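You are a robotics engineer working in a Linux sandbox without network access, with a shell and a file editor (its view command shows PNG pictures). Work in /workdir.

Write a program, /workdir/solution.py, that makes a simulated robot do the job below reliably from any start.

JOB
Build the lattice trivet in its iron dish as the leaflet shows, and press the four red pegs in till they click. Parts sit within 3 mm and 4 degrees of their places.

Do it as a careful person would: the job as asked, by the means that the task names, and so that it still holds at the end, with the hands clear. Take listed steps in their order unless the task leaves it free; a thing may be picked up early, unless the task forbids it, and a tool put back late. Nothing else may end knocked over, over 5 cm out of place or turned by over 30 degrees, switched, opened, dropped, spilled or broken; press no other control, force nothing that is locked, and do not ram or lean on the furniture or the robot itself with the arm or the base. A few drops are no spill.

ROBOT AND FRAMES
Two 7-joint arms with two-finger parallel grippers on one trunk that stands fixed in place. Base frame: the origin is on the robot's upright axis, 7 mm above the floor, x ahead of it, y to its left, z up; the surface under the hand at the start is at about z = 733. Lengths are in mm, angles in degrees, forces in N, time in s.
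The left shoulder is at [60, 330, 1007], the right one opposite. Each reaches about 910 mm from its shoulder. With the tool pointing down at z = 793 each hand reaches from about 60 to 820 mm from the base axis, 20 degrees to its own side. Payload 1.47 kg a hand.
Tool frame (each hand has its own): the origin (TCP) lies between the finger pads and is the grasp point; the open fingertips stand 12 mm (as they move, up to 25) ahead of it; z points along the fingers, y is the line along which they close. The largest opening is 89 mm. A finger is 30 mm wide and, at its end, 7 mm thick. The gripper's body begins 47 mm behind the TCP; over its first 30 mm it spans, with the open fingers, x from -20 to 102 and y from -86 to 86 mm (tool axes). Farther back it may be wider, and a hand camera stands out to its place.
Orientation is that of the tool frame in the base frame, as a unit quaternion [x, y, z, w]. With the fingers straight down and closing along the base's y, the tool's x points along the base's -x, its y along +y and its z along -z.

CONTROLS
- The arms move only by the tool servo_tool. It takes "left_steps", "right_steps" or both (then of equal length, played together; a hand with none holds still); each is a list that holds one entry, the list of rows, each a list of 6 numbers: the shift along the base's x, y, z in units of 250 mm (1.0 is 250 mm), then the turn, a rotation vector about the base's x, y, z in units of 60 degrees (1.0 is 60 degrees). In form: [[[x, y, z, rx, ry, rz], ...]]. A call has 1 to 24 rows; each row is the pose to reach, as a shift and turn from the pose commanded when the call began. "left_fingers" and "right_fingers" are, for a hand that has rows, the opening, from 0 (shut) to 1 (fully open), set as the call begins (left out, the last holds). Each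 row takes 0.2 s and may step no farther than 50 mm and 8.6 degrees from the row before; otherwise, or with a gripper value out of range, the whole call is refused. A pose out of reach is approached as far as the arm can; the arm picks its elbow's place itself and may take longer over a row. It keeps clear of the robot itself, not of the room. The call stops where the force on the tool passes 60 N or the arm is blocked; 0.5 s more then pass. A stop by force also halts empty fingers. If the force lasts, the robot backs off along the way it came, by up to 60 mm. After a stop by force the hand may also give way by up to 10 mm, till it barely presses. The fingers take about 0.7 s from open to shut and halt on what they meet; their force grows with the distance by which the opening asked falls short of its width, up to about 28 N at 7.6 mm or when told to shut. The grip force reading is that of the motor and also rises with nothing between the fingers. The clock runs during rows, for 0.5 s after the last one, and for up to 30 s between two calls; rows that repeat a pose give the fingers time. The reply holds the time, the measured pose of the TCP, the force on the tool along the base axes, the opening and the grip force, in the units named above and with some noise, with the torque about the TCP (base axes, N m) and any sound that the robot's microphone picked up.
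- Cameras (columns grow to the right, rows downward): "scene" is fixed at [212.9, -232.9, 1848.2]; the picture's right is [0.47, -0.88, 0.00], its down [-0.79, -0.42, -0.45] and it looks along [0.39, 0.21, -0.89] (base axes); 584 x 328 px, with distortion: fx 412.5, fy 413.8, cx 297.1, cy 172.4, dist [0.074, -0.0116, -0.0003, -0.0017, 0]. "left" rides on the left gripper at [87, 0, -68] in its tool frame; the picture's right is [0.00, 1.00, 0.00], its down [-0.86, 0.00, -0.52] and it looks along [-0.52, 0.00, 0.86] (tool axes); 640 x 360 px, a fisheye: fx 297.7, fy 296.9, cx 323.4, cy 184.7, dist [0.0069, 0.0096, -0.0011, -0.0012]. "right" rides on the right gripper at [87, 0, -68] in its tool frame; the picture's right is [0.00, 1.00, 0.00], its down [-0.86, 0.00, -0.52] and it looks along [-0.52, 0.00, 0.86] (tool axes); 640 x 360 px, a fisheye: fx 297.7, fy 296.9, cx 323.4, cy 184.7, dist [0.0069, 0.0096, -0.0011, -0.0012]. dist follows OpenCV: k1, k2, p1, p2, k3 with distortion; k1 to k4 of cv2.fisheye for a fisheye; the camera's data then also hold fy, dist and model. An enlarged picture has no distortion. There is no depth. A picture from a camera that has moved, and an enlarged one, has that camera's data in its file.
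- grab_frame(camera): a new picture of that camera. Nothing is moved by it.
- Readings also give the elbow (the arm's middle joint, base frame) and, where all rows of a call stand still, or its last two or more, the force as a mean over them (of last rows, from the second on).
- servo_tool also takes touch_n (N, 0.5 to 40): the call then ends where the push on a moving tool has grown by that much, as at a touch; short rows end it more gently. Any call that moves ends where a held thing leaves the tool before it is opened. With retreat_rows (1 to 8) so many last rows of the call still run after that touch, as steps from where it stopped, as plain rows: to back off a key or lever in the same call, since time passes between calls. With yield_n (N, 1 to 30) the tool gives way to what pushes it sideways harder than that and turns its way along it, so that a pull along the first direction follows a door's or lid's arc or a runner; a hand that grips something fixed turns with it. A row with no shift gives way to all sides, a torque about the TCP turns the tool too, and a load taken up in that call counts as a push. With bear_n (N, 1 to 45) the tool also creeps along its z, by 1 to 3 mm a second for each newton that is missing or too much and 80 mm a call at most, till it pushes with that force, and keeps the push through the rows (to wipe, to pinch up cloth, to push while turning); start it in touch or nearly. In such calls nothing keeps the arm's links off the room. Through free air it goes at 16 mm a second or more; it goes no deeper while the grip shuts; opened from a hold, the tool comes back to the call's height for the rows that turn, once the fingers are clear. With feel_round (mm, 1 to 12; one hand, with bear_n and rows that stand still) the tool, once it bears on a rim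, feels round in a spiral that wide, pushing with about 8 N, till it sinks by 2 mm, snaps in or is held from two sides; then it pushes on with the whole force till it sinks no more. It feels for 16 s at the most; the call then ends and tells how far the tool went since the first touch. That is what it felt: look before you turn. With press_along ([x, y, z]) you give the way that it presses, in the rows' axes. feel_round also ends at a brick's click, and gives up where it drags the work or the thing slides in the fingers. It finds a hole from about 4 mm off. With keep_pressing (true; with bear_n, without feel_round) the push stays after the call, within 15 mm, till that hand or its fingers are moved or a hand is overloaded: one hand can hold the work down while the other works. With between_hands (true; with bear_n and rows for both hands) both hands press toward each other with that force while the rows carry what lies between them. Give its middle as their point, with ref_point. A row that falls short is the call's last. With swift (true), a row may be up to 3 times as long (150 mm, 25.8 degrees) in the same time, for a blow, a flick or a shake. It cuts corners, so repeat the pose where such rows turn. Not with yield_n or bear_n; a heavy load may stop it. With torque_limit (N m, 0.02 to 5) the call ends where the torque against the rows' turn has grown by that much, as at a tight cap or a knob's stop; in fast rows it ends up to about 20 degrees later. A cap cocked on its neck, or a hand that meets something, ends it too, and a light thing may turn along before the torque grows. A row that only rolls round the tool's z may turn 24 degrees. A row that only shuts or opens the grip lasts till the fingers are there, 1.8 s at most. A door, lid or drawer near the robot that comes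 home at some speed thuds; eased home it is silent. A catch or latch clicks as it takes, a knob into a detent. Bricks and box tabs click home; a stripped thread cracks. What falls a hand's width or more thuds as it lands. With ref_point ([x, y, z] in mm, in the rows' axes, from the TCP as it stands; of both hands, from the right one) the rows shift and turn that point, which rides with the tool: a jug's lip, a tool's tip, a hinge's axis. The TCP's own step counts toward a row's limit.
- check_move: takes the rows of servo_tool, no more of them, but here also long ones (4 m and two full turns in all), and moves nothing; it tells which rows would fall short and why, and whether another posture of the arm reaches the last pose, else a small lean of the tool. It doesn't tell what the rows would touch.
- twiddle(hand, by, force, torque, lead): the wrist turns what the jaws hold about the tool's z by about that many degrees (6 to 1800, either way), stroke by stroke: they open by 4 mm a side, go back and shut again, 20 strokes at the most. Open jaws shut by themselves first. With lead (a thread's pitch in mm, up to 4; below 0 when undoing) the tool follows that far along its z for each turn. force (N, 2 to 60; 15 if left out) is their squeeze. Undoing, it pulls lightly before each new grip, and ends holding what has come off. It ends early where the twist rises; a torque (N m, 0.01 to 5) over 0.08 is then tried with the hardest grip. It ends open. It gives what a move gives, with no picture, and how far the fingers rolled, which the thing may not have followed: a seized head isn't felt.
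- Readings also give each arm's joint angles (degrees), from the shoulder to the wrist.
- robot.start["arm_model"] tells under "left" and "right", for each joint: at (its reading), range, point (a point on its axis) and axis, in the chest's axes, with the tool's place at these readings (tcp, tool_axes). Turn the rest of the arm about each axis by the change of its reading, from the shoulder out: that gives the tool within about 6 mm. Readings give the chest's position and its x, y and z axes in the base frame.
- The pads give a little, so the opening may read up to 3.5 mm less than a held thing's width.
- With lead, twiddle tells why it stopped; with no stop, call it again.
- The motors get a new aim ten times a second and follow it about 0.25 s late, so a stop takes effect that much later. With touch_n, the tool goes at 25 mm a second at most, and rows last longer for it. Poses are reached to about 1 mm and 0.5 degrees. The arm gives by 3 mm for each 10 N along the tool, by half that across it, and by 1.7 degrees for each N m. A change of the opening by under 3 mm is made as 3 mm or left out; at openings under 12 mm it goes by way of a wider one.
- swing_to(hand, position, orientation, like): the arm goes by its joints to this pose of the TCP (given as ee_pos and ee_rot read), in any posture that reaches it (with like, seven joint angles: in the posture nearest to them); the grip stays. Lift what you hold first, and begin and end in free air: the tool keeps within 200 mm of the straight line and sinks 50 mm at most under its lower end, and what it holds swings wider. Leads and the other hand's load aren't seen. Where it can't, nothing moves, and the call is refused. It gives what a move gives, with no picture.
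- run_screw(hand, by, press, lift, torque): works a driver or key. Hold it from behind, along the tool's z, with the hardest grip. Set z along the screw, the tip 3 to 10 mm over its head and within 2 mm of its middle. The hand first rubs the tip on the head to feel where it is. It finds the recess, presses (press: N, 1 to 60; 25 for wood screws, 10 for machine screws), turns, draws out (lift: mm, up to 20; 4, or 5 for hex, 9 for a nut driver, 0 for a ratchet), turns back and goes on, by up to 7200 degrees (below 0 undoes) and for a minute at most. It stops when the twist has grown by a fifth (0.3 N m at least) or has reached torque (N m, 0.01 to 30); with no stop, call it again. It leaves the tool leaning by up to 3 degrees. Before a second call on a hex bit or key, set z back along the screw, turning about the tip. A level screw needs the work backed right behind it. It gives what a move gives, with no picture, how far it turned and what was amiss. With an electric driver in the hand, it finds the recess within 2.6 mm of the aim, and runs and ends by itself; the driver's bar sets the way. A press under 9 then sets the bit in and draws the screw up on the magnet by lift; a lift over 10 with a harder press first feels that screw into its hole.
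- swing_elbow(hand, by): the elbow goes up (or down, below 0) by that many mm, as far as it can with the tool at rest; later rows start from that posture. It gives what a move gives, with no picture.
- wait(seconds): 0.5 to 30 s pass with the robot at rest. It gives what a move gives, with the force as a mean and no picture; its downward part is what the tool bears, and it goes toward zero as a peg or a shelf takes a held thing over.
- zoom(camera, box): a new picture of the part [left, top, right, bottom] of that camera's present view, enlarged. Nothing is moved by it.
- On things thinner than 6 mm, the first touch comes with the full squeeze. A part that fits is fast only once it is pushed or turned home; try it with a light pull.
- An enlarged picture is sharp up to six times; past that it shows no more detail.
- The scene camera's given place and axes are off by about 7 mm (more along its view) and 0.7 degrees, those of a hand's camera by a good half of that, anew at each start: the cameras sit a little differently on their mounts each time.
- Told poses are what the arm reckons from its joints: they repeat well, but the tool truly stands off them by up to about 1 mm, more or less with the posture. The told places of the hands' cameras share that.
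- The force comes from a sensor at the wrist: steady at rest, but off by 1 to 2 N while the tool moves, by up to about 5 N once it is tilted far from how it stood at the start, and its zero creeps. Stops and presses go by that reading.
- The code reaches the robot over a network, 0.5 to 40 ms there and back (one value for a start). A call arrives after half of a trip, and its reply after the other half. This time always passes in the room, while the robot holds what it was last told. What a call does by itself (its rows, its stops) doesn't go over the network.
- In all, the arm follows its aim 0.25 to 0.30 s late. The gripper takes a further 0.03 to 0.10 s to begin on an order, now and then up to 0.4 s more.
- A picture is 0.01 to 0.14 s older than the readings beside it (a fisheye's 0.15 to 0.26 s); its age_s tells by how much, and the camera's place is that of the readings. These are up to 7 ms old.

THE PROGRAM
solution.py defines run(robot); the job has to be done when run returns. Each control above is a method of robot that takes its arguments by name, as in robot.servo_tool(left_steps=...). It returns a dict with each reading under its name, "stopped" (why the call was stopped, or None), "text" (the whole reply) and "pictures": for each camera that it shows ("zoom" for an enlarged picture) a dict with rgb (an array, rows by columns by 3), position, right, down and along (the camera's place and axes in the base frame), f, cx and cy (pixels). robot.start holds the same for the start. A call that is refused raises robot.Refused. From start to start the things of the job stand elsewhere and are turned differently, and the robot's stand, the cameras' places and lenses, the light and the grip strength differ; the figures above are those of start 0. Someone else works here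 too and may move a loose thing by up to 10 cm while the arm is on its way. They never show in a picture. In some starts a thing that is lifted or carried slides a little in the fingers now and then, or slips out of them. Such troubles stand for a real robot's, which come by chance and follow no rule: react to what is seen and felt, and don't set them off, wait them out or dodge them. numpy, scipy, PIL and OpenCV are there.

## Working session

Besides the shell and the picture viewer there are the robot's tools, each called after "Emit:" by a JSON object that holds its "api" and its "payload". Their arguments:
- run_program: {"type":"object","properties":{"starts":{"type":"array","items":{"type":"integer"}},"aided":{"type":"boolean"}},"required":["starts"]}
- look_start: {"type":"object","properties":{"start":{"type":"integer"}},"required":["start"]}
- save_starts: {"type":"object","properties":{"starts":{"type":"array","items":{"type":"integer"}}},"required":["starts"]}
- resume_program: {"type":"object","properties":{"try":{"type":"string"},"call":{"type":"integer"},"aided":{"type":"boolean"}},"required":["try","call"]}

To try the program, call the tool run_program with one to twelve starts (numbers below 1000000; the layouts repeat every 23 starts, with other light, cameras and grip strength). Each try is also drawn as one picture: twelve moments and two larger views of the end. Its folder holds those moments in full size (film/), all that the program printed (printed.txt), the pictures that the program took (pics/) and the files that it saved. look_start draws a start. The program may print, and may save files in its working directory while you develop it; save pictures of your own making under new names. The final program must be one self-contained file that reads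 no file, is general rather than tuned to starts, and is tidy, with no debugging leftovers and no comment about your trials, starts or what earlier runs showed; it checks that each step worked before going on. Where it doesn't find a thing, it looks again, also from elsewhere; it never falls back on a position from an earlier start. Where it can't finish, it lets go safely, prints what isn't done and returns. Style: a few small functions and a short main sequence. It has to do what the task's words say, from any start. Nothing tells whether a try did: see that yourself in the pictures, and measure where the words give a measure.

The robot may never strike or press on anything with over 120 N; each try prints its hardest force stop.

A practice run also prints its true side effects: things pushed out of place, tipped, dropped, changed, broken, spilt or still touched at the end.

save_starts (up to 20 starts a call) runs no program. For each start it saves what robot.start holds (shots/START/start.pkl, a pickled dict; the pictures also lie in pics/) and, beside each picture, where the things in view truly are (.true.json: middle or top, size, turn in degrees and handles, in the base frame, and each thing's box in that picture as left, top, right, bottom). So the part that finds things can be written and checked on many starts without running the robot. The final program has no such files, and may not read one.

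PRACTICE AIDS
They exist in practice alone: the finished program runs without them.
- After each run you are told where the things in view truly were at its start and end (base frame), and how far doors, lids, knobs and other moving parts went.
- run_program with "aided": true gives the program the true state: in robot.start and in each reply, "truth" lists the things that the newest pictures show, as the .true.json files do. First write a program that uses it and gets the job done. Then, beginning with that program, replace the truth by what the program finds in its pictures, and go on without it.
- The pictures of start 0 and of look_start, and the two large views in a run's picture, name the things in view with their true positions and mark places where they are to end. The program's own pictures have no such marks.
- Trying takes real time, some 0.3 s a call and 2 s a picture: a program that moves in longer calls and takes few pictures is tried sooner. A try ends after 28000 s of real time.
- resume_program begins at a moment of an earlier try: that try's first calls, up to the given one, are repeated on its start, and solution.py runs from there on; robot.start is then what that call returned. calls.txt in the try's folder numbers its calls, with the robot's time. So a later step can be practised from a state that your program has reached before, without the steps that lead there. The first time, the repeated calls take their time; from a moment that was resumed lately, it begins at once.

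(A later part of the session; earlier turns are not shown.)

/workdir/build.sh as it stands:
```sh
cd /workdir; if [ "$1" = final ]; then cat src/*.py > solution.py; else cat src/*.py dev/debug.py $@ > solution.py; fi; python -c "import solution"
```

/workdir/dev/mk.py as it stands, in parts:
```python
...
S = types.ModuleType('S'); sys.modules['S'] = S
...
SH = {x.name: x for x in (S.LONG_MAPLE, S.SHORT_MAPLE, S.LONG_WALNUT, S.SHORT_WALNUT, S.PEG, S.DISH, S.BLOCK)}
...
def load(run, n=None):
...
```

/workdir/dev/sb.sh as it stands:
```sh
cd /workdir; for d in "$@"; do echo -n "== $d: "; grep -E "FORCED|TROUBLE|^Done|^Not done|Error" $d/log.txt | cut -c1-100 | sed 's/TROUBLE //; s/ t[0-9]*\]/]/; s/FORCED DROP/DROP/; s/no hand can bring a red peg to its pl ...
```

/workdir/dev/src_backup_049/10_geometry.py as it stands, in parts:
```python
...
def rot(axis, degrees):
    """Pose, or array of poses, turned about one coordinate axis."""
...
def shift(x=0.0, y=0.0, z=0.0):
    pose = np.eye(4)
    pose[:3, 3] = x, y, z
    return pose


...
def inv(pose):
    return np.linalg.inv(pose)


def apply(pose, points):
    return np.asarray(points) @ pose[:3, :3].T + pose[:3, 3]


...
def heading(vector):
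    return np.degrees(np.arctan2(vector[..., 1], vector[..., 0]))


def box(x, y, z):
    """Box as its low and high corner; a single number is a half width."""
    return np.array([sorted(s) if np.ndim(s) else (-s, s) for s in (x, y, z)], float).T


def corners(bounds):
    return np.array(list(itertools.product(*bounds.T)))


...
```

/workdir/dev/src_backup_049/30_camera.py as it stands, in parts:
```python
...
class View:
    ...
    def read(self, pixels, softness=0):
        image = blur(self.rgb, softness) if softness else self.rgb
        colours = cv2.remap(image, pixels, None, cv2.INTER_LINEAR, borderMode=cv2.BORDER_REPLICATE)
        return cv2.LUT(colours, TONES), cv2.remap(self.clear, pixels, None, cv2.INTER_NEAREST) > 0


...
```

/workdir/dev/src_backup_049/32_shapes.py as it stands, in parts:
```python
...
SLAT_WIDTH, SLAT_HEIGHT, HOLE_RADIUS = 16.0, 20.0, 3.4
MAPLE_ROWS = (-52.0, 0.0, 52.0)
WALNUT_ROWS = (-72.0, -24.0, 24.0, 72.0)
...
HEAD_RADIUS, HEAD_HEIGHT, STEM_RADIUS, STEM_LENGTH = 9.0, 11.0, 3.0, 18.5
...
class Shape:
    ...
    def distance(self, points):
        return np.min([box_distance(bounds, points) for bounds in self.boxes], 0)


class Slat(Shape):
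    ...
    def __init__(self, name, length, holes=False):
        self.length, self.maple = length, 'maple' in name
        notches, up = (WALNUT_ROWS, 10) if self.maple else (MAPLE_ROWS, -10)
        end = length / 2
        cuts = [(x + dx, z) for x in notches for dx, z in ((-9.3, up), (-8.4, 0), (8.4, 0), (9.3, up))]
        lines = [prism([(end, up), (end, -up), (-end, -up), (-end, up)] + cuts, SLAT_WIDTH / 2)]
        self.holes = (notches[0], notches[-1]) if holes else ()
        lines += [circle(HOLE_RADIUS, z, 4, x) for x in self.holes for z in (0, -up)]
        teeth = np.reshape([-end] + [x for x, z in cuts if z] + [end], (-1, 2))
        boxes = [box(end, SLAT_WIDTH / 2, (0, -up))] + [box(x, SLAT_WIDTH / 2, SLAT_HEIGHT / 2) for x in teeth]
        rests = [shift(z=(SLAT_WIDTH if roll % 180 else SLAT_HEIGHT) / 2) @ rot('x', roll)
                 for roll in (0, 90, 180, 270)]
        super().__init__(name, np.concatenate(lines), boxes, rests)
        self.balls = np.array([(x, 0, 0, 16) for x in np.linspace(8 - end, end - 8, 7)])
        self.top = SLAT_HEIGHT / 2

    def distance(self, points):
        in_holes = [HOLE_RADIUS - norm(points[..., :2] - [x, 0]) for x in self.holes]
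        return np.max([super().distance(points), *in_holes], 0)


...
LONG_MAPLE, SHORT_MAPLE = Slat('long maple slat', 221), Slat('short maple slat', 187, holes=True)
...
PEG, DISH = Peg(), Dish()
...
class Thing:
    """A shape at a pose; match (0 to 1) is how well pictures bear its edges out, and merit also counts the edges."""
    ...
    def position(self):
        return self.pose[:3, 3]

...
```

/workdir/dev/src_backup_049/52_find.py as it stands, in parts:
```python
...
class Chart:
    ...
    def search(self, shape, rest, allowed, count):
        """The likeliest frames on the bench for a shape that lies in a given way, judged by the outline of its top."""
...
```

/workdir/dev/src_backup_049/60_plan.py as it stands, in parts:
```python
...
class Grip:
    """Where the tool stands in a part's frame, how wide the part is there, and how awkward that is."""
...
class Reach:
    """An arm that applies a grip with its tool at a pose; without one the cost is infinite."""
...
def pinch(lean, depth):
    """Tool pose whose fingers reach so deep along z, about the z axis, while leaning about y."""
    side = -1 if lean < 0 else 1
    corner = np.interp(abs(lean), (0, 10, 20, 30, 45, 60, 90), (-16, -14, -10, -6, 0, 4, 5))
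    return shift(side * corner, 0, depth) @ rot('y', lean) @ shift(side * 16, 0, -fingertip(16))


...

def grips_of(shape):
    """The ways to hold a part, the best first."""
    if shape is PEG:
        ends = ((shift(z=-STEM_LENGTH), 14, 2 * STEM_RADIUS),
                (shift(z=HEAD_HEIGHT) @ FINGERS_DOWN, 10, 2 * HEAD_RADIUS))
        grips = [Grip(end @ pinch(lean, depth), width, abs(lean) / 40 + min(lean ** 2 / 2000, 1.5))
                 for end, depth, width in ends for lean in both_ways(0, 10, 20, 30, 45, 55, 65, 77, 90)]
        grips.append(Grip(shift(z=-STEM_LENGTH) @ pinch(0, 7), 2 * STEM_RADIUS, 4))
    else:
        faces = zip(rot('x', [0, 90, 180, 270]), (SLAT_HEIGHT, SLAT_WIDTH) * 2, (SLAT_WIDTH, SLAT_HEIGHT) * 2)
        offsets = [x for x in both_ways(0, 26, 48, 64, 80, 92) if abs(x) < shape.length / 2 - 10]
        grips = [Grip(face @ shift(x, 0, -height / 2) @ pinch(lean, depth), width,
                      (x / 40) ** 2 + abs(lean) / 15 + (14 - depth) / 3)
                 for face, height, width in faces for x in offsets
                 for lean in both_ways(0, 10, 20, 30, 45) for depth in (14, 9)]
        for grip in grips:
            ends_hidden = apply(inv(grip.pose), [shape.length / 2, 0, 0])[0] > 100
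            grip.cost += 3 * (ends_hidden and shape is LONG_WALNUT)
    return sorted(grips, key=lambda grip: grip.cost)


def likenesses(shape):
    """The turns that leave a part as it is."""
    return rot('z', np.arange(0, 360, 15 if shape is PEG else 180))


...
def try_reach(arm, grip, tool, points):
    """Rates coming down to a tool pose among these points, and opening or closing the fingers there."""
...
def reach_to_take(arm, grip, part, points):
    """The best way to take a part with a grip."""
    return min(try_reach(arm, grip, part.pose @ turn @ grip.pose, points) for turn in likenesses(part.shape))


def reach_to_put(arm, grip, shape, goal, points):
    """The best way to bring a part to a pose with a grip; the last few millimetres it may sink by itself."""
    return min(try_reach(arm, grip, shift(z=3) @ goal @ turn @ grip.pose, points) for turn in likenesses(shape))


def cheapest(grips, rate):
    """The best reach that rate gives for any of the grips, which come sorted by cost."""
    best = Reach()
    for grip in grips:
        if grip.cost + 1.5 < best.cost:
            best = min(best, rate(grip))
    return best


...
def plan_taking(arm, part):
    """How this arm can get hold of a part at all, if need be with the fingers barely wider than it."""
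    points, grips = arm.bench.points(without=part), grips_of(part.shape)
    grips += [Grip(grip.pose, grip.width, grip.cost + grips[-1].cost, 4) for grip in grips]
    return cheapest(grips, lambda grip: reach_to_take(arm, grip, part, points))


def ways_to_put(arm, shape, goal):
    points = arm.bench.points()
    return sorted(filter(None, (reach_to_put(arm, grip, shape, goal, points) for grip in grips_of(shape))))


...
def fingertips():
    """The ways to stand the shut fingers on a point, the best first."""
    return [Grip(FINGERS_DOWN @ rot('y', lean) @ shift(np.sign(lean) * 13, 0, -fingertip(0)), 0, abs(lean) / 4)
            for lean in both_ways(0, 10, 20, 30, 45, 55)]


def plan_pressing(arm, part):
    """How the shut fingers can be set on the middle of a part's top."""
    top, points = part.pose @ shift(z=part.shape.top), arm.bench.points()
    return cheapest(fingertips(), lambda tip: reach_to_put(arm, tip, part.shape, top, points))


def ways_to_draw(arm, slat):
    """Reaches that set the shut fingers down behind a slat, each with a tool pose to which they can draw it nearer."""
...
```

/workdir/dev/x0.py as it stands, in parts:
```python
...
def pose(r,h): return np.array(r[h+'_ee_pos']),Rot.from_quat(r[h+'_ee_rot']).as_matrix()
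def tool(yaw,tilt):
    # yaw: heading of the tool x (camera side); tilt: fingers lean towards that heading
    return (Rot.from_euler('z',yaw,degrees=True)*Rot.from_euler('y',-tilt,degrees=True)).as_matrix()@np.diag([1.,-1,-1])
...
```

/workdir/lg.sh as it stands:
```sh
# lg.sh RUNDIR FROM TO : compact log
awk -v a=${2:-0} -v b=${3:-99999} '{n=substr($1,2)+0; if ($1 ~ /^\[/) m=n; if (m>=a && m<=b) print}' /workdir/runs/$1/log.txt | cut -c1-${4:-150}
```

```bash
cd /workdir; python - <<'E'
def sub(f, a, b):
    s = open(f).read(); assert s.count(a) == 1, (f, a, s.count(a)); open(f, 'w').write(s.replace(a, b))
f = 'src/60_plan.py'
sub(f, '''def grips_of(shape):
''', '''def spots_on(slat):
    """Frames on a slat's four faces with z into it, each with the width there and the cost of being off the middle."""
    faces = zip(rot('x', [0, 90, 180, 270]), (SLAT_HEIGHT, SLAT_WIDTH) * 2, (SLAT_WIDTH, SLAT_HEIGHT) * 2)
    return [(face @ shift(x, 0, -height / 2), width, (x / 40) ** 2) for face, height, width in faces
            for x in both_ways(0, 26, 48, 64, 80, 92) if abs(x) < slat.length / 2 - 10]


def slanted_grips(slat):
    """Holds across a slat's upper edge and its other side: they reach far, but the slat may roll in them."""
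    def at_notch(spot):
        return slat.distance(corners(box([spot[0, 3]] * 2, 0, 9)) + [0, 6, 0]).max() > -2

    return [Grip(spot @ shift(z=7) @ rot('x', slant) @ pinch(0, 6.5 - abs(slant) / 5.5),
                 width + 2.5, cost + 3 + abs(slant) / 3 + 2 * at_notch(spot), play=9)
            for spot, width, cost in spots_on(slat) for slant in both_ways(6, 11, 16, 21, 26)]


def grips_of(shape):
''')
sub(f, '''        faces = zip(rot('x', [0, 90, 180, 270]), (SLAT_HEIGHT, SLAT_WIDTH) * 2, (SLAT_WIDTH, SLAT_HEIGHT) * 2)
        offsets = [x for x in both_ways(0, 26, 48, 64, 80, 92) if abs(x) < shape.length / 2 - 10]
        grips = [Grip(face @ shift(x, 0, -height / 2) @ pinch(lean, depth), width,
                      (x / 40) ** 2 + abs(lean) / 15 + (14 - depth) / 3)
                 for face, height, width in faces for x in offsets
                 for lean in both_ways(0, 10, 20, 30, 45) for depth in (14, 9)]
''', '''        grips = [Grip(spot @ pinch(lean, depth), width, cost + abs(lean) / 15 + (14 - depth) / 3)
                 for spot, width, cost in spots_on(shape) for lean in both_ways(0, 10, 20, 30, 45) for depth in (14, 9)]
''')
sub(f, '''    """The best way to bring a part to a pose with a grip; the last few millimetres it may sink by itself."""
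    return min(try_reach(arm, grip, shift(z=3) @ goal @ turn @ grip.pose, points) for turn in likenesses(shape))
''', '''    """The best way to bring a part to just above a pose with a grip.

    A maple slat may come down rolled toward the arm on one edge, as it rights itself when let go.
    """
    best, side = Reach(), np.sign(apply(inv(goal), arm.shoulder)[1])
    edge = shift(0, side * SLAT_WIDTH / 2, -SLAT_HEIGHT / 2)
    for roll in (0, 4, 8, 12, 16) if shape in (LONG_MAPLE, SHORT_MAPLE) else (0,):
        if grip.cost + roll / 2 < best.cost:
            rolled = Thing(shape, shift(z=3) @ goal @ edge @ rot('x', -side * roll) @ inv(edge))
            reach = reach_to_take(arm, grip, rolled, points)
            reach.cost += roll / 2
            best = min(best, reach)
    return best
''')
sub(f, '''    """How this arm can get hold of a part at all, if need be with the fingers barely wider than it."""
    points, grips = arm.bench.points(without=part), grips_of(part.shape)
    grips += [Grip(grip.pose, grip.width, grip.cost + grips[-1].cost, 4) for grip in grips]
''', '''    """How this arm can get hold of a part at all, if need be aslant or with the fingers barely wider than it."""
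    points = arm.bench.points(without=part)
    grips = grips_of(part.shape) + ([] if part.shape is PEG else slanted_grips(part.shape))
    grips += [Grip(grip.pose, grip.width, grip.cost + 6, play=4) for grip in grips]
''')
sub(f, '''    """The best reach that rate gives for any of the grips, which come sorted by cost."""
''', '''    """The best reach that rate gives for any of the grips."""
''')
sub(f, '''    """How the shut fingers can be set on the middle of a part's top."""
    top, points = part.pose @ shift(z=part.shape.top), arm.bench.points()
    return cheapest(fingertips(), lambda tip: reach_to_put(arm, tip, part.shape, top, points))
''', '''    """How the shut fingers can be set just above the middle of a part's top, along it or else across it."""
    top, points = Thing(part.shape, part.pose @ shift(z=part.shape.top + 3)), arm.bench.points()
    tips = fingertips() + [Grip(rot('z', 90) @ tip.pose, 0, tip.cost + 3) for tip in fingertips()]
    return cheapest(tips, lambda tip: reach_to_take(arm, tip, top, points))
''')
E
grep -n "\.maple\|self.length, self.maple" src/*.py
cd dev; cat > t_far.py <<'E'
from mk import *
import multiprocessing as mp, time
np.set_printoptions(precision=1, suppress=True)
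def job(a):
    run, x = a
    b, arms = load(run); dx = x - b.dish.position[0]
    b.dish = S.Thing(S.DISH, S.shift(dx) @ b.dish.pose); b.fixtures = S.cKDTree(b.fixtures.data + [dx, 0, 0]); b.loose = []
    out = f'{run} dish {b.dish.position[:2]} {S.heading(b.dish.pose[:3,0]):.0f}: '; t = time.process_time()
    for step, (shape, place) in enumerate(S.LEAFLET):
        b.built = set(range(step)); goal = b.dish.pose @ place
        puts = [S.ways_to_put(arm, shape, goal) for arm in arms]
        b.built.add(step)
        press = min(S.plan_pressing(arm, S.Thing(shape, goal)) for arm in arms)
        out += '/'.join(f'{p[0].cost:.0f}' if p else '-' for p in puts) + f'/p{press.cost:.0f}  '
    return out + f'{time.process_time()-t:.0f}s'
for r in mp.Pool(2).imap(job, [(r, x) for r in ('048_start161', '048_start93', '048_start97') for x in (670, 737, 770)]): print(r, flush=True)
E
OMP_NUM_THREADS=1 python t_far.py
```

```text
src/32_shapes.py:55:        self.length, self.maple = length, 'maple' in name
src/32_shapes.py:56:        notches, up = (WALNUT_ROWS, 10) if self.maple else (MAPLE_ROWS, -10)
048_start161 dish [670.  -24.7] 95: 0/0/p2  0/0/p2  1/1/p8  4/3/p2  3/3/p2  5/3/p2  3/3/p2  1/1/p2  1/1/p2  2/1/p2  2/2/p2  36s
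048_start161 dish [737.  -24.7] 95: 2/2/p8  1/0/p2  6/8/p12  5/5/p5  5/5/p7  5/3/p5  3/5/p5  2/1/p2  1/2/p2  4/2/p7  2/3/p7  28s
048_start161 dish [770.  -24.7] 95: 4/6/p10  1/1/p5  11/15/p13  5/5/p7  5/5/p7  5/5/p7  5/5/p7  2/1/p2  2/2/p2  4/3/p10  3/4/p10  24s
048_start93 dish [ 670.  -284.7] 79: 14/0/p2  6/0/p2  -/0/p2  8/3/p2  5/3/p2  -/3/p2  5/3/p2  4/1/p2  2/1/p2  -/1/p2  4/1/p2  29s
048_start93 dish [ 737.  -284.7] 79: -/0/p2  16/0/p2  -/2/p8  -/3/p2  8/3/p2  -/3/p2  6/3/p2  -/1/p2  3/1/p2  -/2/p5  -/2/p7  24s
048_start93 dish [ 770.  -284.7] 79: -/0/p2  -/0/p2  -/5/p10  -/5/p2  9/5/p5  -/3/p2  -/3/p5  -/1/p2  4/1/p2  -/2/p6  -/2/p7  22s
048_start97 dish [670.  -78.8] 91: 1/0/p2  0/0/p2  3/0/p2  5/3/p2  4/3/p2  5/3/p2  3/3/p2  2/1/p2  1/1/p2  3/1/p2  2/2/p5  34s
048_start97 dish [737.  -78.8] 91: 4/1/p5  1/0/p2  11/6/p10  5/5/p3  5/5/p5  5/3/p2  5/5/p7  2/1/p2  1/1/p2  4/2/p7  3/2/p10  28s
048_start97 dish [770.  -78.8] 91: 8/4/p10  2/0/p2  18/10/p13  5/5/p5  5/5/p7  5/3/p5  5/5/p7  3/1/p2  2/2/p5  -/2/p7  3/3/p10  23s
```

```bash
cd /workdir; python - <<'E'
def sub(f, a, b):
    s = open(f).read(); assert s.count(a) == 1, (f, a, s.count(a)); open(f, 'w').write(s.replace(a, b))
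f = 'src/60_plan.py'
sub(f, '''    def at_notch(spot):
        return slat.distance(corners(box([spot[0, 3]] * 2, 0, 9)) + [0, 6, 0]).max() > -2

''', '')
sub(f, "2 * at_notch(spot), play=9)", "2 * slat.notched_at(spot[0, 3]), play=9)")
f = 'src/32_shapes.py'
sub(f, """        self.length, self.maple = length, 'maple' in name
        notches, up = (WALNUT_ROWS, 10) if self.maple else (MAPLE_ROWS, -10)
        end = length / 2
""", """        notches, up = (WALNUT_ROWS, 10) if 'maple' in name else (MAPLE_ROWS, -10)
        self.length, self.notches, end = length, notches, length / 2
""")
sub(f, """        self.top = SLAT_HEIGHT / 2

""", """        self.top = SLAT_HEIGHT / 2

    def notched_at(self, x):
        return any(abs(x - notch) < 10 for notch in self.notches)

""")
E
cd dev; cat > t_far2.py <<'E'
from mk import *
import multiprocessing as mp, time
def job(a):
    name, rest, d = a
    b, arms = load('048_start161'); arm = arms[1]; shape = SH[name]; out = f'{name} rest{rest} d{d}: '
    b.wall = S.shift(y=-200) @ b.wall; t = time.process_time()
    for ang in (0, 20, 40, 55, 70, 90, 120, 150, 180)[:9 if shape is S.PEG and rest else 1 if shape is S.PEG else 6]:
        part = S.Thing(shape, S.shift(arm.shoulder[0] + d, -350, b.z) @ S.rot('z', ang) @ shape.rests[rest]); b.loose = [part]
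        r = S.plan_taking(arm, part)
        out += f'{ang}:' + (f'{r.cost:.0f}(w{r.grip.width:g},s{np.degrees(np.arcsin(abs(r.tool[2,1]))):.0f})' if r else 'draw' if next(S.ways_to_draw(arm, part), None) else 'NO') + '  '
    return out + f'{time.process_time()-t:.0f}s'
J = [(n, r, d) for n, r in (('short walnut slat', 0), ('long maple slat', 1), ('red peg', 0), ('red peg', 1)) for d in (740, 780, 810, 835, 860, 885, 910)]
for r in mp.Pool(2).imap(job, J): print(r, flush=True)
E
OMP_NUM_THREADS=1 python t_far2.py
```

```text
short walnut slat rest0 d740: 0:1(w16,s0)  20:1(w16,s0)  40:1(w16,s0)  55:1(w16,s0)  70:2(w16,s0)  90:6(w18.5,s6)  0s
short walnut slat rest0 d780: 0:1(w16,s0)  20:1(w16,s0)  40:3(w16,s0)  55:3(w16,s0)  70:9(w18.5,s16)  90:9(w18.5,s16)  1s
short walnut slat rest0 d810: 0:2(w16,s0)  20:2(w16,s0)  40:3(w16,s0)  55:5(w16,s0)  70:11(w18.5,s21)  90:12(w18.5,s21)  1s
short walnut slat rest0 d835: 0:3(w16,s0)  20:2(w16,s0)  40:4(w16,s0)  55:15(w18.5,s26)  70:15(w18.5,s26)  90:draw  2s
short walnut slat rest0 d860: 0:3(w16,s0)  20:4(w16,s0)  40:5(w16,s0)  55:draw  70:draw  90:NO  3s
short walnut slat rest0 d885: 0:3(w16,s0)  20:5(w16,s0)  40:NO  55:NO  70:NO  90:NO  4s
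short walnut slat rest0 d910: 0:4(w16,s0)  20:6(w16,s0)  40:NO  55:NO  70:NO  90:NO  4s
long maple slat rest1 d740: 0:0(w20,s0)  20:1(w20,s0)  40:1(w20,s0)  55:1(w20,s0)  70:2(w20,s0)  90:11(w22.5,s6)  1s
long maple slat rest1 d780: 0:1(w20,s0)  20:1(w20,s0)  40:2(w20,s0)  55:3(w20,s0)  70:draw  90:draw  1s
long maple slat rest1 d810: 0:2(w20,s0)  20:2(w20,s0)  40:3(w20,s0)  55:5(w20,s0)  70:draw  90:draw  2s
long maple slat rest1 d835: 0:3(w20,s0)  20:2(w20,s0)  40:4(w20,s0)  55:draw  70:draw  90:draw  2s
long maple slat rest1 d860: 0:3(w20,s0)  20:4(w20,s0)  40:5(w20,s0)  55:draw  70:draw  90:NO  4s
long maple slat rest1 d885: 0:3(w20,s0)  20:5(w20,s0)  40:9(w20,s0)  55:NO  70:NO  90:NO  4s
long maple slat rest1 d910: 0:5(w20,s0)  20:6(w20,s0)  40:NO  55:NO  70:NO  90:NO  5s
red peg rest0 d740: 0:0(w6,s0)  0s
red peg rest0 d780: 0:2(w6,s0)  0s
red peg rest0 d810: 0:2(w6,s0)  0s
red peg rest0 d835: 0:2(w6,s0)  0s
red peg rest0 d860: 0:2(w6,s0)  0s
red peg rest0 d885: 0:9(w6,s0)  0s
red peg rest0 d910: 0:draw  1s
red peg rest1 d740: 0:4(w6,s0)  20:4(w6,s0)  40:7(w6,s0)  55:draw  70:draw  90:draw  120:draw  150:draw  180:draw  0s
red peg rest1 d780: 0:draw  20:draw  40:draw  55:draw  70:draw  90:draw  120:draw  150:draw  180:draw  1s
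red peg rest1 d810: 0:draw  20:draw  40:draw  55:draw  70:draw  90:draw  120:draw  150:draw  180:draw  1s
red peg rest1 d835: 0:draw  20:draw  40:draw  55:draw  70:draw  90:draw  120:draw  150:draw  180:draw  1s
red peg rest1 d860: 0:NO  20:NO  40:NO  55:NO  70:NO  90:NO  120:NO  150:NO  180:NO  6s
red peg rest1 d885: 0:NO  20:NO  40:NO  55:NO  70:NO  90:NO  120:NO  150:NO  180:NO  5s
red peg rest1 d910: 0:NO  20:NO  40:NO  55:NO  70:NO  90:NO  120:NO  150:NO  180:NO  5s
```

```bash
cd /workdir; python - <<'E'
def sub(f, a, b):
    s = open(f).read(); assert s.count(a) == 1, (f, a, s.count(a)); open(f, 'w').write(s.replace(a, b))
f = 'src/60_plan.py'
s = open(f).read()
a, b = s.index('def slanted_grips'), s.index('def grips_of')
s = s[:a] + s[b:]
s = s.replace('def likenesses(shape):', '''def rough_grips(shape):
    """Holds that reach far but serve only to bring a part nearer: a lying peg by its rim or ends, a slat aslant."""
    if shape is PEG:
        spots = ((shift(z=HEAD_HEIGHT / 2) @ rot('y', 90), 2 * HEAD_RADIUS),
                 (shift(z=(HEAD_HEIGHT - STEM_LENGTH) / 2) @ rot('y', 90) @ rot('z', 90), HEAD_HEIGHT + STEM_LENGTH))
        return [Grip(spot @ pinch(lean, 6), width, width / 6 + abs(lean) / 15)
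                for spot, width in spots for lean in both_ways(0, 10, 20, 30, 45)]
    grips = []
    for (spot, width, cost), slant in itertools.product(spots_on(shape), both_ways(6, 11, 16, 21, 26)):
        sunk = (SLAT_WIDTH + SLAT_HEIGHT - width) / 2 - 3
        depth = apply(rot('x', abs(slant)), [0, -width / 2, sunk])[2] - 0.9
        if depth > 1:
            grips.append(Grip(spot @ shift(z=sunk) @ rot('x', slant) @ pinch(0, depth), width + 2.5,
                              cost + 3 + abs(slant) / 3 + 2 * shape.notched_at(spot[0, 3]), play=9))
    return grips


def likenesses(shape):''')
open(f, 'w').write(s)
sub(f, """    points = arm.bench.points(without=part)
    grips = grips_of(part.shape) + ([] if part.shape is PEG else slanted_grips(part.shape))
""", """    points, grips = arm.bench.points(without=part), grips_of(part.shape) + rough_grips(part.shape)
""")
sub(f, "if need be aslant or with", "if need be with")
E
cd dev; OMP_NUM_THREADS=1 python t_far2.py | grep rest1; cd ..; python - <<'E'
import glob, re, collections
c = collections.Counter(); seen = set()
for f in sorted(glob.glob('runs/0[34]*/log.txt')):
    st = f.split('start')[1].split('/')[0]
    L = [l for l in open(f) if re.match(r'\[(7\d) t\d+\] {6,}\w', l)]
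    if st in seen or len(L) < 12: continue
    seen.add(st)
    for l in L:
        m = re.search(r'\] +([a-z ]+) \[.*?\] -?\d+ \[(.*?)\]', l); c[m[1], round(float(m[2].split()[2]))] += 1
print(len(seen), c)
E
bash build.sh
```

```text
long maple slat rest1 d740: 0:0(w20,s0)  20:1(w20,s0)  40:1(w20,s0)  55:1(w20,s0)  70:2(w20,s0)  90:5(w22.5,s6)  0s
long maple slat rest1 d780: 0:1(w20,s0)  20:1(w20,s0)  40:2(w20,s0)  55:3(w20,s0)  70:8(w22.5,s16)  90:9(w22.5,s16)  1s
long maple slat rest1 d810: 0:2(w20,s0)  20:2(w20,s0)  40:3(w20,s0)  55:5(w20,s0)  70:15(w22.5,s16)  90:draw  2s
long maple slat rest1 d835: 0:3(w20,s0)  20:2(w20,s0)  40:4(w20,s0)  55:draw  70:draw  90:draw  2s
long maple slat rest1 d860: 0:3(w20,s0)  20:4(w20,s0)  40:5(w20,s0)  55:draw  70:draw  90:NO  4s
long maple slat rest1 d885: 0:3(w20,s0)  20:5(w20,s0)  40:9(w20,s0)  55:NO  70:NO  90:NO  4s
long maple slat rest1 d910: 0:5(w20,s0)  20:6(w20,s0)  40:NO  55:NO  70:NO  90:NO  5s
red peg rest1 d740: 0:4(w6,s0)  20:4(w6,s0)  40:5(w18,s0)  55:5(w18,s0)  70:5(w18,s0)  90:9(w29.5,s0)  120:4(w18,s0)  150:4(w18,s0)  180:4(w18,s0)  0s
red peg rest1 d780: 0:7(w18,s0)  20:6(w18,s0)  40:6(w18,s0)  55:6(w18,s0)  70:8(w29.5,s0)  90:9(w29.5,s0)  120:7(w18,s0)  150:4(w18,s0)  180:4(w18,s0)  0s
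red peg rest1 d810: 0:8(w18,s0)  20:6(w18,s0)  40:draw  55:8(w29.5,s0)  70:8(w29.5,s0)  90:10(w29.5,s0)  120:8(w29.5,s0)  150:5(w18,s0)  180:5(w18,s0)  0s
red peg rest1 d835: 0:draw  20:draw  40:draw  55:draw  70:13(w29.5,s0)  90:draw  120:draw  150:6(w18,s0)  180:6(w18,s0)  1s
red peg rest1 d860: 0:NO  20:NO  40:NO  55:NO  70:NO  90:NO  120:NO  150:NO  180:6(w18,s0)  6s
red peg rest1 d885: 0:NO  20:NO  40:NO  55:NO  70:NO  90:NO  120:NO  150:NO  180:NO  6s
red peg rest1 d910: 0:NO  20:NO  40:NO  55:NO  70:NO  90:NO  120:NO  150:NO  180:NO  6s
36 Counter({('red peg', -1): 141, ('long walnut slat', 1): 72, ('short walnut slat', 1): 72, ('short maple slat', 1): 72, ('dish', 1): 36, ('long maple slat', 1): 36, ('peg block', 1): 24, ('peg block', 0): 12, ('red peg', 0): 3})
```

Emit:
{"api": "run_program", "payload": {"starts": [14,15,16,184], "aided": true}}

```text
start 14: the program ran to its end; ended at 1003 s after 555 calls; force stops 0; side effects: none; picture: runs/050_start14/film.png
truly, at the start (base frame, mm): short maple slat middle [559.0, 271.0, 758.0], turned -69.0 degrees; long maple slat middle [433.0, 133.0, 758.0], turned 111.0 degrees; short maple slat middle [622.0, 288.0, 758.0], turned -90.0 degrees; short walnut slat middle [764.0, -287.0, 758.0], turned -85.0 degrees; long walnut slat middle [603.0, -332.0, 758.0], turned -63.0 degrees; long walnut slat middle [852.0, -293.0, 758.0], turned -105.0 degrees; short walnut slat middle [688.0, -328.0, 758.0], turned -85.0 degrees; red peg middle [732.0, 340.0, 763.0], turned 152.0 degrees; red peg middle [479.0, 267.0, 763.0], turned 151.0 degrees; red peg middle [519.0, 111.0, 763.0], turned 105.0 degrees; red peg middle [748.0, 412.0, 763.0], turned -19.0 degrees; setting wheel middle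 [493.0, 471.0, 753.0], turned -80.0 degrees; mill crank middle [556.0, 498.0, 765.0], turned -80.0 degrees; thumb nut middle [482.0, 527.0, 755.0], turned -80.0 degrees; peg block middle [702.0, 272.0, 759.0], turned -80.0 degrees; bean hopper middle [669.0, 500.0, 779.0], turned -80.0 degrees
truly, at the end (base frame, mm): short maple slat middle [640.0, -32.0, 765.0], turned -81.0 degrees; long maple slat middle [691.0, -24.0, 765.0], turned 99.0 degrees; short maple slat middle [742.0, -15.0, 765.0], turned 99.0 degrees; short walnut slat middle [679.0, 48.0, 765.0], turned 9.0 degrees; long walnut slat middle [695.0, -48.0, 765.0], turned 9.0 degrees; long walnut slat middle [687.0, 0.0, 765.0], turned -171.0 degrees; short walnut slat middle [703.0, -95.0, 765.0], turned 10.0 degrees; red peg middle [754.0, -86.0, 772.0], turned 143.0 degrees; red peg middle [730.0, 56.0, 772.0], turned -161.0 degrees; red peg middle [652.0, -103.0, 772.0], turned 160.0 degrees; red peg middle [628.0, 39.0, 772.0], turned 29.0 degrees; thumb nut middle [482.0, 527.0, 755.0], turned -80.0 degrees; setting wheel middle [493.0, 471.0, 753.0], turned -80.0 degrees; thumb nut middle [473.0, 582.0, 755.0], turned -80.0 degrees; burr spindle middle [537.0, 608.0, 814.0], turned -80.0 degrees; thumb nut middle [463.0, 637.0, 755.0], turned -80.0 degrees
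Done: the lattice is built and all four pegs have clicked.

start 15: the program ran to its end; ended at 854 s after 474 calls; force stops 0; side effects: none; picture: runs/050_start15/film.png
truly, at the start (base frame, mm): short maple slat middle [411.0, 277.0, 758.0], turned 83.0 degrees; long maple slat middle [620.0, 244.0, 758.0], turned -86.0 degrees; short maple slat middle [529.0, 230.0, 758.0], turned -87.0 degrees; short walnut slat middle [817.0, -312.0, 758.0], turned -78.0 degrees; long walnut slat middle [591.0, -387.0, 758.0], turned -84.0 degrees; long walnut slat middle [361.0, -189.0, 758.0], turned -71.0 degrees; short walnut slat middle [693.0, -321.0, 758.0], turned 48.0 degrees; red peg middle [780.0, 265.0, 763.0], turned -21.0 degrees; red peg middle [663.0, 370.0, 763.0], turned -178.0 degrees; red peg middle [467.0, 72.0, 763.0], turned 92.0 degrees; red peg middle [451.0, -83.0, 763.0], turned -43.0 degrees; trivet dish middle [657.0, -61.0, 757.0], turned -87.0 degrees; setting wheel middle [516.0, 452.0, 753.0], turned -87.0 degrees; peg block middle [701.0, 232.0, 759.0], turned -87.0 degrees; mill crank middle [581.0, 473.0, 764.0], turned -87.0 degrees; thumb nut middle [511.0, 509.0, 754.0], turned -87.0 degrees
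truly, at the end (base frame, mm): short maple slat middle [605.0, -65.0, 765.0], turned 93.0 degrees; long maple slat middle [657.0, -62.0, 765.0], turned -87.0 degrees; short maple slat middle [709.0, -59.0, 765.0], turned -87.0 degrees; short walnut slat middle [654.0, 10.0, 765.0], turned 3.0 degrees; long walnut slat middle [656.0, -38.0, 765.0], turned -177.0 degrees; long walnut slat middle [658.0, -86.0, 765.0], turned -177.0 degrees; short walnut slat middle [660.0, -134.0, 765.0], turned 3.0 degrees; red peg middle [705.0, 13.0, 772.0], turned 143.0 degrees; red peg middle [712.0, -131.0, 772.0], turned -150.0 degrees; red peg middle [601.0, 8.0, 772.0], turned -163.0 degrees; red peg middle [609.0, -136.0, 772.0], turned 92.0 degrees; thumb nut middle [511.0, 509.0, 754.0], turned -87.0 degrees; thumb nut middle [508.0, 565.0, 754.0], turned -87.0 degrees; setting wheel middle [516.0, 452.0, 753.0], turned -87.0 degrees; thumb nut middle [505.0, 621.0, 754.0], turned -87.0 degrees; burr spindle middle [575.0, 583.0, 813.0], turned -87.0 degrees
Done: the lattice is built and all four pegs have clicked.

start 16: the program ran to its end; ended at 858 s after 486 calls; force stops 0; side effects: none; picture: runs/050_start16/film.png
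truly, at the start (base frame, mm): short maple slat middle [542.0, 158.0, 758.0], turned 150.0 degrees; long maple slat middle [829.0, 200.0, 758.0], turned 100.0 degrees; short maple slat middle [547.0, -98.0, 758.0], turned -55.0 degrees; short walnut slat middle [505.0, -287.0, 758.0], turned 50.0 degrees; long walnut slat middle [520.0, -457.0, 758.0], turned 4.0 degrees; long walnut slat middle [836.0, -359.0, 758.0], turned 103.0 degrees; short walnut slat middle [728.0, -409.0, 758.0], turned 83.0 degrees; red peg middle [908.0, 246.0, 763.0], turned -116.0 degrees; red peg middle [655.0, 136.0, 763.0], turned -155.0 degrees; red peg middle [643.0, 222.0, 763.0], turned 170.0 degrees; red peg middle [723.0, 262.0, 763.0], turned 85.0 degrees; trivet dish middle [737.0, -90.0, 757.0], turned -86.0 degrees; peg block middle [775.0, 204.0, 759.0], turned -86.0 degrees; setting wheel middle [584.0, 419.0, 753.0], turned -86.0 degrees; mill crank middle [649.0, 441.0, 765.0], turned -86.0 degrees
truly, at the end (base frame, mm): short maple slat middle [686.0, -95.0, 765.0], turned -86.0 degrees; long maple slat middle [738.0, -91.0, 765.0], turned 94.0 degrees; short maple slat middle [789.0, -87.0, 765.0], turned -86.0 degrees; short walnut slat middle [743.0, -163.0, 765.0], turned 5.0 degrees; long walnut slat middle [739.0, -115.0, 765.0], turned 4.0 degrees; long walnut slat middle [736.0, -67.0, 765.0], turned -176.0 degrees; short walnut slat middle [732.0, -19.0, 765.0], turned -176.0 degrees; red peg middle [784.0, -15.0, 772.0], turned 30.0 degrees; red peg middle [795.0, -158.0, 772.0], turned -125.0 degrees; red peg middle [691.0, -166.0, 772.0], turned -72.0 degrees; red peg middle [680.0, -23.0, 772.0], turned 27.0 degrees; thumb nut middle [573.0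, 532.0, 755.0], turned -86.0 degrees; thumb nut middle [578.0, 476.0, 755.0], turned -86.0 degrees; thumb nut middle [569.0, 588.0, 755.0], turned -86.0 degrees; setting wheel middle [584.0, 419.0, 753.0], turned -86.0 degrees; thumb nut middle [565.0, 644.0, 755.0], turned -86.0 degrees
Done: the lattice is built and all four pegs have clicked.

start 184: the program ran to its end; ended at 1004 s after 564 calls; force stops 0; side effects: none; picture: runs/050_start184/film.png
truly, at the start (base frame, mm): short maple slat middle [532.0, 251.0, 743.0], turned -74.0 degrees; long maple slat middle [633.0, 277.0, 743.0], turned -85.0 degrees; short maple slat middle [431.0, 119.0, 743.0], turned -106.0 degrees; short walnut slat middle [641.0, -288.0, 743.0], turned -68.0 degrees; long walnut slat middle [450.0, -263.0, 743.0], turned -50.0 degrees; long walnut slat middle [714.0, -324.0, 743.0], turned -82.0 degrees; short walnut slat middle [890.0, -340.0, 743.0], turned 117.0 degrees; red peg middle [574.0, 303.0, 747.0], turned -122.0 degrees; red peg middle [759.0, 404.0, 747.0], turned 171.0 degrees; red peg middle [781.0, 337.0, 747.0], turned -30.0 degrees; red peg middle [403.0, -16.0, 747.0], turned 129.0 degrees; peg block middle [700.0, 269.0, 751.0], turned -85.0 degrees; mill crank middle [571.0, 506.0, 749.0], turned -85.0 degrees; trivet dish middle [667.0, -25.0, 741.0], turned -85.0 degrees; setting wheel middle [507.0, 483.0, 738.0], turned -85.0 degrees; bean hopper middle [684.0, 499.0, 764.0], turned -85.0 degrees
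truly, at the end (base frame, mm): short maple slat middle [719.0, -20.0, 750.0], turned -84.0 degrees; long maple slat middle [667.0, -25.0, 750.0], turned -85.0 degrees; short maple slat middle [615.0, -30.0, 750.0], turned -84.0 degrees; short walnut slat middle [674.0, -96.0, 750.0], turned 6.0 degrees; long walnut slat middle [665.0, -1.0, 750.0], turned 6.0 degrees; long walnut slat middle [669.0, -49.0, 750.0], turned -174.0 degrees; short walnut slat middle [661.0, 47.0, 750.0], turned -174.0 degrees; red peg middle [726.0, -92.0, 757.0], turned 52.0 degrees; red peg middle [622.0, -101.0, 757.0], turned 120.0 degrees; red peg middle [712.0, 52.0, 757.0], turned -68.0 degrees; red peg middle [609.0, 42.0, 757.0], turned -13.0 degrees; thumb nut middle [499.0, 539.0, 739.0], turned -85.0 degrees; setting wheel middle [507.0, 483.0, 738.0], turned -85.0 degrees; thumb nut middle [494.0, 595.0, 739.0], turned -85.0 degrees; burr spindle middle [561.0, 616.0, 798.0], turned -85.0 degrees; mill crank middle [571.0, 506.0, 749.0], turned -85.0 degrees
Done: the lattice is built and all four pegs have clicked.
```

```bash
cd /workdir; bash dev/sb.sh runs/050_*; for d in runs/050_*; do for n in $(grep -n "plan_taking .* 18.5)" $d/log.txt | cut -d: -f1); do echo "== $d"; sed -n "$n,$((n+42))p" $d/log.txt | grep -E "18.5\)|fingers': 0|look_at_part|touch_n': 3|fingers': 28|servo .  \[" | head -9 | cut -c1-150 | sed 's/array//g; s/ t[0-9]*\]/]/; s/  */ /g'; done; done; echo; grep -B7 -A3 SOUND runs/050_start15/log.txt | tail -11 | sed "s/, 'press_along': \[0, 0, -1\]//" | cut -c1-140; tail -22 runs/049_start15/calls.txt | tr '\n' ';'
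```

```text
== runs/050_start14: [336] slip|[338] the left arm was stopped: stopped (left hand): the held thing left the tool; the |Done: the lattice is built and all four pegs have clicked.|
== runs/050_start15: Done: the lattice is built and all four pegs have clicked.|
== runs/050_start16: Done: the lattice is built and all four pegs have clicked.|
== runs/050_start184: [5] the right arm has no clear way to [ 381. -321. 1050.]|[215] the right hand got no proper hold of the short walnut slat|Done: the lattice is built and all four pegs have clicked.|
== runs/050_start14
[183] plan plan_taking right 9.0 0.3s (([ 839., -316., 783.]), ([ 0.27, -0.07, -0.96]), ([-26., 6., 24.]), 18.5)
[187] fit 24 look_at_part long walnut slat 1 m=0.72 [ 0.7 1.5 0. -0. -0. 0. ] err [-0.1 1.5 1.2 -0.4]
[191] servo r {'right_fingers': 0} [ 839.4 -314.6 784.1] F [0.1 0.2 2.4] w 17.2 
[192] servo r [ 839.3 -314.8 833.3] F [ 0.7 0.2 -0.7] w 17.2 
[194] servo r {'touch_n': 3} [374.2 -16.1 784.9] F [0.1 0.2 0. ] w 16.8 the force on the tool change
[196] servo r [373.7 -16.1 834.8] F [0.2 0.2 0.2] w 27.5 
[201] fit 25 look_at_part long walnut slat 1 m=0.92 [ 1. -2.2 -0.1 -0. 0. -0.2] err [ 0. -0.2 1.3 -0.2]
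[205] servo l {'left_fingers': 0} [381. -18.5 780.3] F [0.6 0. 0.1] w 16.0 
[206] servo l [381.1 -18.6 830.4] F [ 0.2 0. -0.5] w 16.0 
== runs/050_start15
[229] plan plan_taking right 7.2 0.2s (([ 808., -287., 781.]), ([ 0.19, 0.04, -0.98]), ([-26., -4., 23.]), 18.5)
[233] fit 36 look_at_part short walnut slat 1 m=0.62 [-0.4 0. -0.1 -0. -0. -0.1] err [-0.5 0.4 0.2 -0.1]
[237] servo r {'right_fingers': 0} [ 807.6 -286.8 781.6] F [-0.2 0.3 0. ] w 15.8 
[238] servo r [ 807.5 -286.8 831.6] F [ 0.1 0.1 -0.7] w 15.8 
[241] servo r {'touch_n': 3} [361.6 172.6 781.6] F [0. 0.3 0.1] w 15.8 the force on the tool change
[243] servo r [359.5 172.8 831.7] F [0.1 0.1 0. ] w 27.1 
[247] fit 37 look_at_part short walnut slat 1 m=0.76 [ 2.1 -1.9 -0.1 0. -0. 0.1] err [0.1 0.1 0.2 0.1]
[251] servo r {'right_fingers': 0} [404.4 201.4 779.1] F [0.2 0.3 0. ] w 15.8 
[252] servo r [404.3 201.7 829. ] F [ 0.2 0.3 -1. ] w 15.8 
== runs/050_start16
[70] plan plan_taking left 10.0 0.3s (([823., 199., 781.]), ([ 0.27, 0.05, -0.96]), ([ 0., -6., 24.]), 18.5)
[74] fit 1 look_at_part long maple slat 1 m=0.68 [ 0. -0. -0.3 -0. -0. -0.1] err [ 0.1 0.2 -0.4 0.1]
[78] servo l {'left_fingers': 0} [823.7 199.2 784. ] F [ 0.1 -0.3 2.3] w 16.5 
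[79] servo l [823.1 199. 830.7] F [ 0.6 -0.2 -1.1] w 16.5 
[81] servo l {'touch_n': 3} [373.8 -50.8 784.1] F [ 0.5 -0.1 -0.1] w 16.5 the force on the tool change
[83] servo l [374.3 -50. 833.9] F [ 0.6 -0.3 -0.6] w 27.2 
[88] fit 2 look_at_part long maple slat 1 m=0.50 [ 3.4 -1.3 -0.1 -0. -0. 0.3] err [ 0.4 -0.3 -0.1 0.3]
[92] servo r {'right_fingers': 0} [383.6 -54.5 781.1] F [-0.3 0.1 1. ] w 16.0 
[93] servo r [383. -54.1 831. ] F [ 0.1 0.3 -0.7] w 16.0 
== runs/050_start16
[189] plan plan_taking right 8.9 0.3s (([ 825., -335., 781.]), ([ 0.27, 0.06, -0.96]), ([-26., -6., 24.]), 18.5)
[193] fit 25 look_at_part long walnut slat 1 m=0.80 [-0.3 0.8 -0.1 -0. -0. -0.2] err [ 0.2 0.8 -0.4 0.2]
[197] servo r {'right_fingers': 0} [ 824.5 -334.4 783.5] F [-1.1 0.4 2.8] w 16.8 
[198] servo r [ 824.4 -334.2 831.5] F [-0.3 0.5 -0.8] w 16.5 
[202] servo r {'touch_n': 3} [406.1 24.6 783.9] F [-0.3 0.3 0. ] w 16.5 the force on the tool change
[204] servo r [405.8 23.8 834.4] F [-0.6 0.6 -0.5] w 27.2 
[208] fit 26 look_at_part long walnut slat 1 m=0.80 [-2.4 0.8 -0.1 0. -0. -0.1] err [ 0.6 -0.2 -0.1 -0.1]
[212] servo r {'right_fingers': 0} [397.6 73.2 788. ] F [-0.4 0.2 0.3] w 16.0 
[213] servo r [397.8 73.5 838. ] F [-0.4 0.4 -0.9] w 16.0 
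== runs/050_start184
[309] plan plan_taking right 14.8 0.4s (([ 854., -287., 768.]), ([ 0.32, 0.16, -0.93]), ([-64., -8., 24.]), 18.5)
[313] fit 37 look_at_part short walnut slat 1 m=0.80 [-0.7 0.1 -0.1 -0. -0. -0. ] err [-0.4 -0.7 0.8 -0.1]
[317] servo r {'right_fingers': 0} [ 854.5 -286.7 770.9] F [-0.2 0.2 3.8] w 16.8 
[318] servo r [ 853.4 -287.4 818.1] F [-0.3 0.1 0.1] w 16.8 
[321] servo r {'touch_n': 3} [336.5 162.2 771.4] F [0. 0. 0.6] w 16.4 the force on the tool change
[323] servo r [336.4 161.5 821.7] F [0. 0.1 0. ] w 27.7 
[328] fit 38 look_at_part short walnut slat 1 m=0.79 [ 0.7 4.3 -0.2 -0. -0. 1. ] err [ 0.7 -0.7 0.7 0. ]
[331] fit 39 look_at_part short walnut slat 1 m=0.95 [ 0.1 -0.2 -0.1 0. -0. -0. ] err [ 0.8 -0.9 0.6 0. ]
[335] servo l {'left_fingers': 0} [375.2 173.7 764.9] F [-0.4 -0.3 -0.2] w 16.0 

[461 t832]     servo r {'right_fingers': 0} [714.1  12.8 865.5] F [-0.1  0.1 -0.1] w 0.0  
[463 t833]   fit 77 look_at_dish dish 12 m=0.59 [-0.2 -0.4  0.1  0.1 -0.1  0.1] err [-0.2 -0.1  0.  -0.3]
[463 t833]   fit 78 look_at_dish long maple slat 11 m=0.64 [-0.   0.1 -0.   0.   0.  -0. ] err [-0.3 -0.1  0.5 -0.3]
[464 t835]     servo r {'touch_n': 4} [713.8  12.4 842.3] F [ 0.1 -0.1  0. ] w 0.0  
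[465 t838]     servo r {'touch_n': 3} [713.9  12.6 818.4] F [ 0.  -0.2  0.9] w 0.0  the force on the tool change
[466 t840]     servo r {'bear_n': 13} [713.5  12.7 818.2] F [-1.4 -0.7 13. ] w 0.0  
[467 t843]     servo r {'bear_n': 22} [713.6  12.8 813.3] F [-2.8 -1.5 22.3] w 0.0  
[467 t843] SOUND ['heard: snap']
[468 t845]     servo r {'bear_n': 11} [713.8  12.9 813.3] F [-0.4  0.  10.6] w 0.0  
[469 t847]     servo r {'bear_n': 2} [713.3  12.6 813.4] F [1.2 0.9 2.2] w 0.0  
[470 t849]     servo r  [712.8  12.4 861.4] F [-0.5  0.2 -0.5] w 0.0  
511 922.3 s zoom;512 924.2 s servo_tool;513 926.9 s servo_tool;514 929.2 s servo_tool;515 931.6 s servo_tool;516 933.9 s servo_tool;517 935.2 s servo_tool;518 937.0 s servo_tool;519 938.5 s swing_to;520 939.8 s servo_tool;521 940.8 s wait;522 940.8 s zoom;523 942.6 s servo_tool;524 945.2 s servo_tool;525 947.7 s servo_tool;526 950.2 s servo_tool;527 952.6 s servo_tool;528 955.1 s servo_tool;529 956.8 s servo_tool;530 957.9 s wait;531 958.9 s wait;532 961.5 s swing_to;
```

```bash
cd /workdir; bash lg.sh 050_start184 207 215 150 | grep -v "plan " ; grep "short walnut slat \[" runs/050_start184/log.txt | cut -c1-110;  bash lg.sh 050_start14 326 341 150 | grep -v "plan "; cat > solution.py <<'E'
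import numpy as np
def run(robot):
    for o in robot.grab_frame(camera='scene')['truth']:
        if 'red peg' in o['name'] or 'short walnut' in o['name']: print({k: v for k, v in o.items() if k not in ('box', 'handles')})
E
```

```text
[207 t378]     servo r {'right_fingers': 40} [663.4  -2.2 825.6] F [ 0.  -0.1  0.1] w 40.2  
[208 t380]     swing r  [ 631.3 -264.2  815.2] F [-0.1 -0.1  0.2] w 40.2 [ 15  30  -9 102   7  48  71] 
[210 t381]   fit 30 look_at_part short walnut slat 1 m=0.87 [-0.3 -0.  -0.  -0.  -0.  -0.1] err [-0.2 -0.2  1.  -0.6]
[211 t383]     servo r {'right_fingers': 27} [ 631.3 -264.1  815.2] F [-0.2  0.   0.2] w 26.9  
[212 t384]     servo r {'touch_n': 4} [ 631.2 -264.1  795.1] F [-0.1  0.1  0.4] w 26.9  
[213 t386]     servo r {'touch_n': 4} [ 631.9 -264.5  765.4] F [-0.1 -0.1  0.2] w 26.9  
[214 t387]     servo r {'right_fingers': 0} [ 631.8 -264.5  765.4] F [-0.1  0.1  0.3] w 0.0  
[215 t389]     servo r {'right_fingers': 27} [ 631.8 -264.5  765.4] F [-0.1  0.1  0.3] w 26.9  
[215 t389] TROUBLE the right hand got no proper hold of the short walnut slat
Setback: the right hand got no proper hold of the short walnut slat.
[215 t389] >> free_hands []
[73 t135]       short walnut slat [ 641. -288.  744.] 112 [ 0. -0.  1.] m=0.71 [ 0.1 -0.1  1.  -0.5]
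[73 t135]       short walnut slat [ 890. -341.  744.] 117 [ 0. -0.  1.] m=0.60 [ 0.3 -0.8  0.9 -0. ]
[282 t474]       short walnut slat [ 586. -287.  744.] 114 [ 0. -0.  1.] m=0.74 [ 0.1 -0.2  1.1 -0.2]
[282 t474]       short walnut slat [ 890. -341.  744.] 117 [ 0. -0.  1.] m=0.61 [ 0.3 -0.8  0.9 -0.1]
[326 t618]     swing r  [ 380.1 -362.6  979.7] F [0.2 0.3 0.1] w 0.0 [ -5 -30  -1 143   0  67  -6] 
[327 t619]     servo l {'left_fingers': 40} [380.3 495.2 979.3] F [ 0.  -0.2  0. ] w 40.0  
[328 t621]     swing l  [478.  267.9 840. ] F [ 0.2 -0.4  0. ] w 40.0 [-10   3  18 137  -1  41  -5] 
[330 t622]   peg_at 52 m=0.91 [478.27 266.95 760.29] [-0.  0. -1.] [-0.7 -0.1  1.  28.2]
[331 t624]     servo l {'left_fingers': 17} [478.6 267.4 839.7] F [ 0.2 -0.2  0.1] w 16.8  
[332 t626]     servo l {'touch_n': 4} [478.  266.9 819.5] F [0.2 0.  0.1] w 16.8  
[333 t627]     servo l {'touch_n': 4} [478.4 267.2 789.9] F [0.4 0.  0.1] w 16.8  
[334 t629]     servo l {'left_fingers': 0} [478.5 267.2 789.9] F [0.5 0.1 0. ] w 5.6  
[335 t630]     servo l  [478.1 267.  840.2] F [ 0.3  0.  -0.2] w 4.8  
[335 t630] >> hand_over []
[336 t632] TROUBLE the red peg slipped out of the left hand
Setback: the red peg slipped out of the left hand.
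[336 t632] >> free_hands []
[338 t633]     swing l  [478.3 268.  840.2] F [0.3 1.1 0.2] w 0.0 [ -9   3  18 137  -1  41  -5] the held thing left the tool
[338 t633] TROUBLE the left arm was stopped: stopped (left hand): the held thing left the tool; the commanded pose is now the measured one
Setback: the left arm was stopped: stopped (left hand): the held thing left the tool; the commanded pose is now the measured one.
[338 t633] >> free_hands []
[340 t636]     swing l  [379.2 495.  980. ] F [0.5 0.1 0.4] w 0.0 [-28 -22   0 136   0  65 -28] 
[341 t636] >> survey []
```

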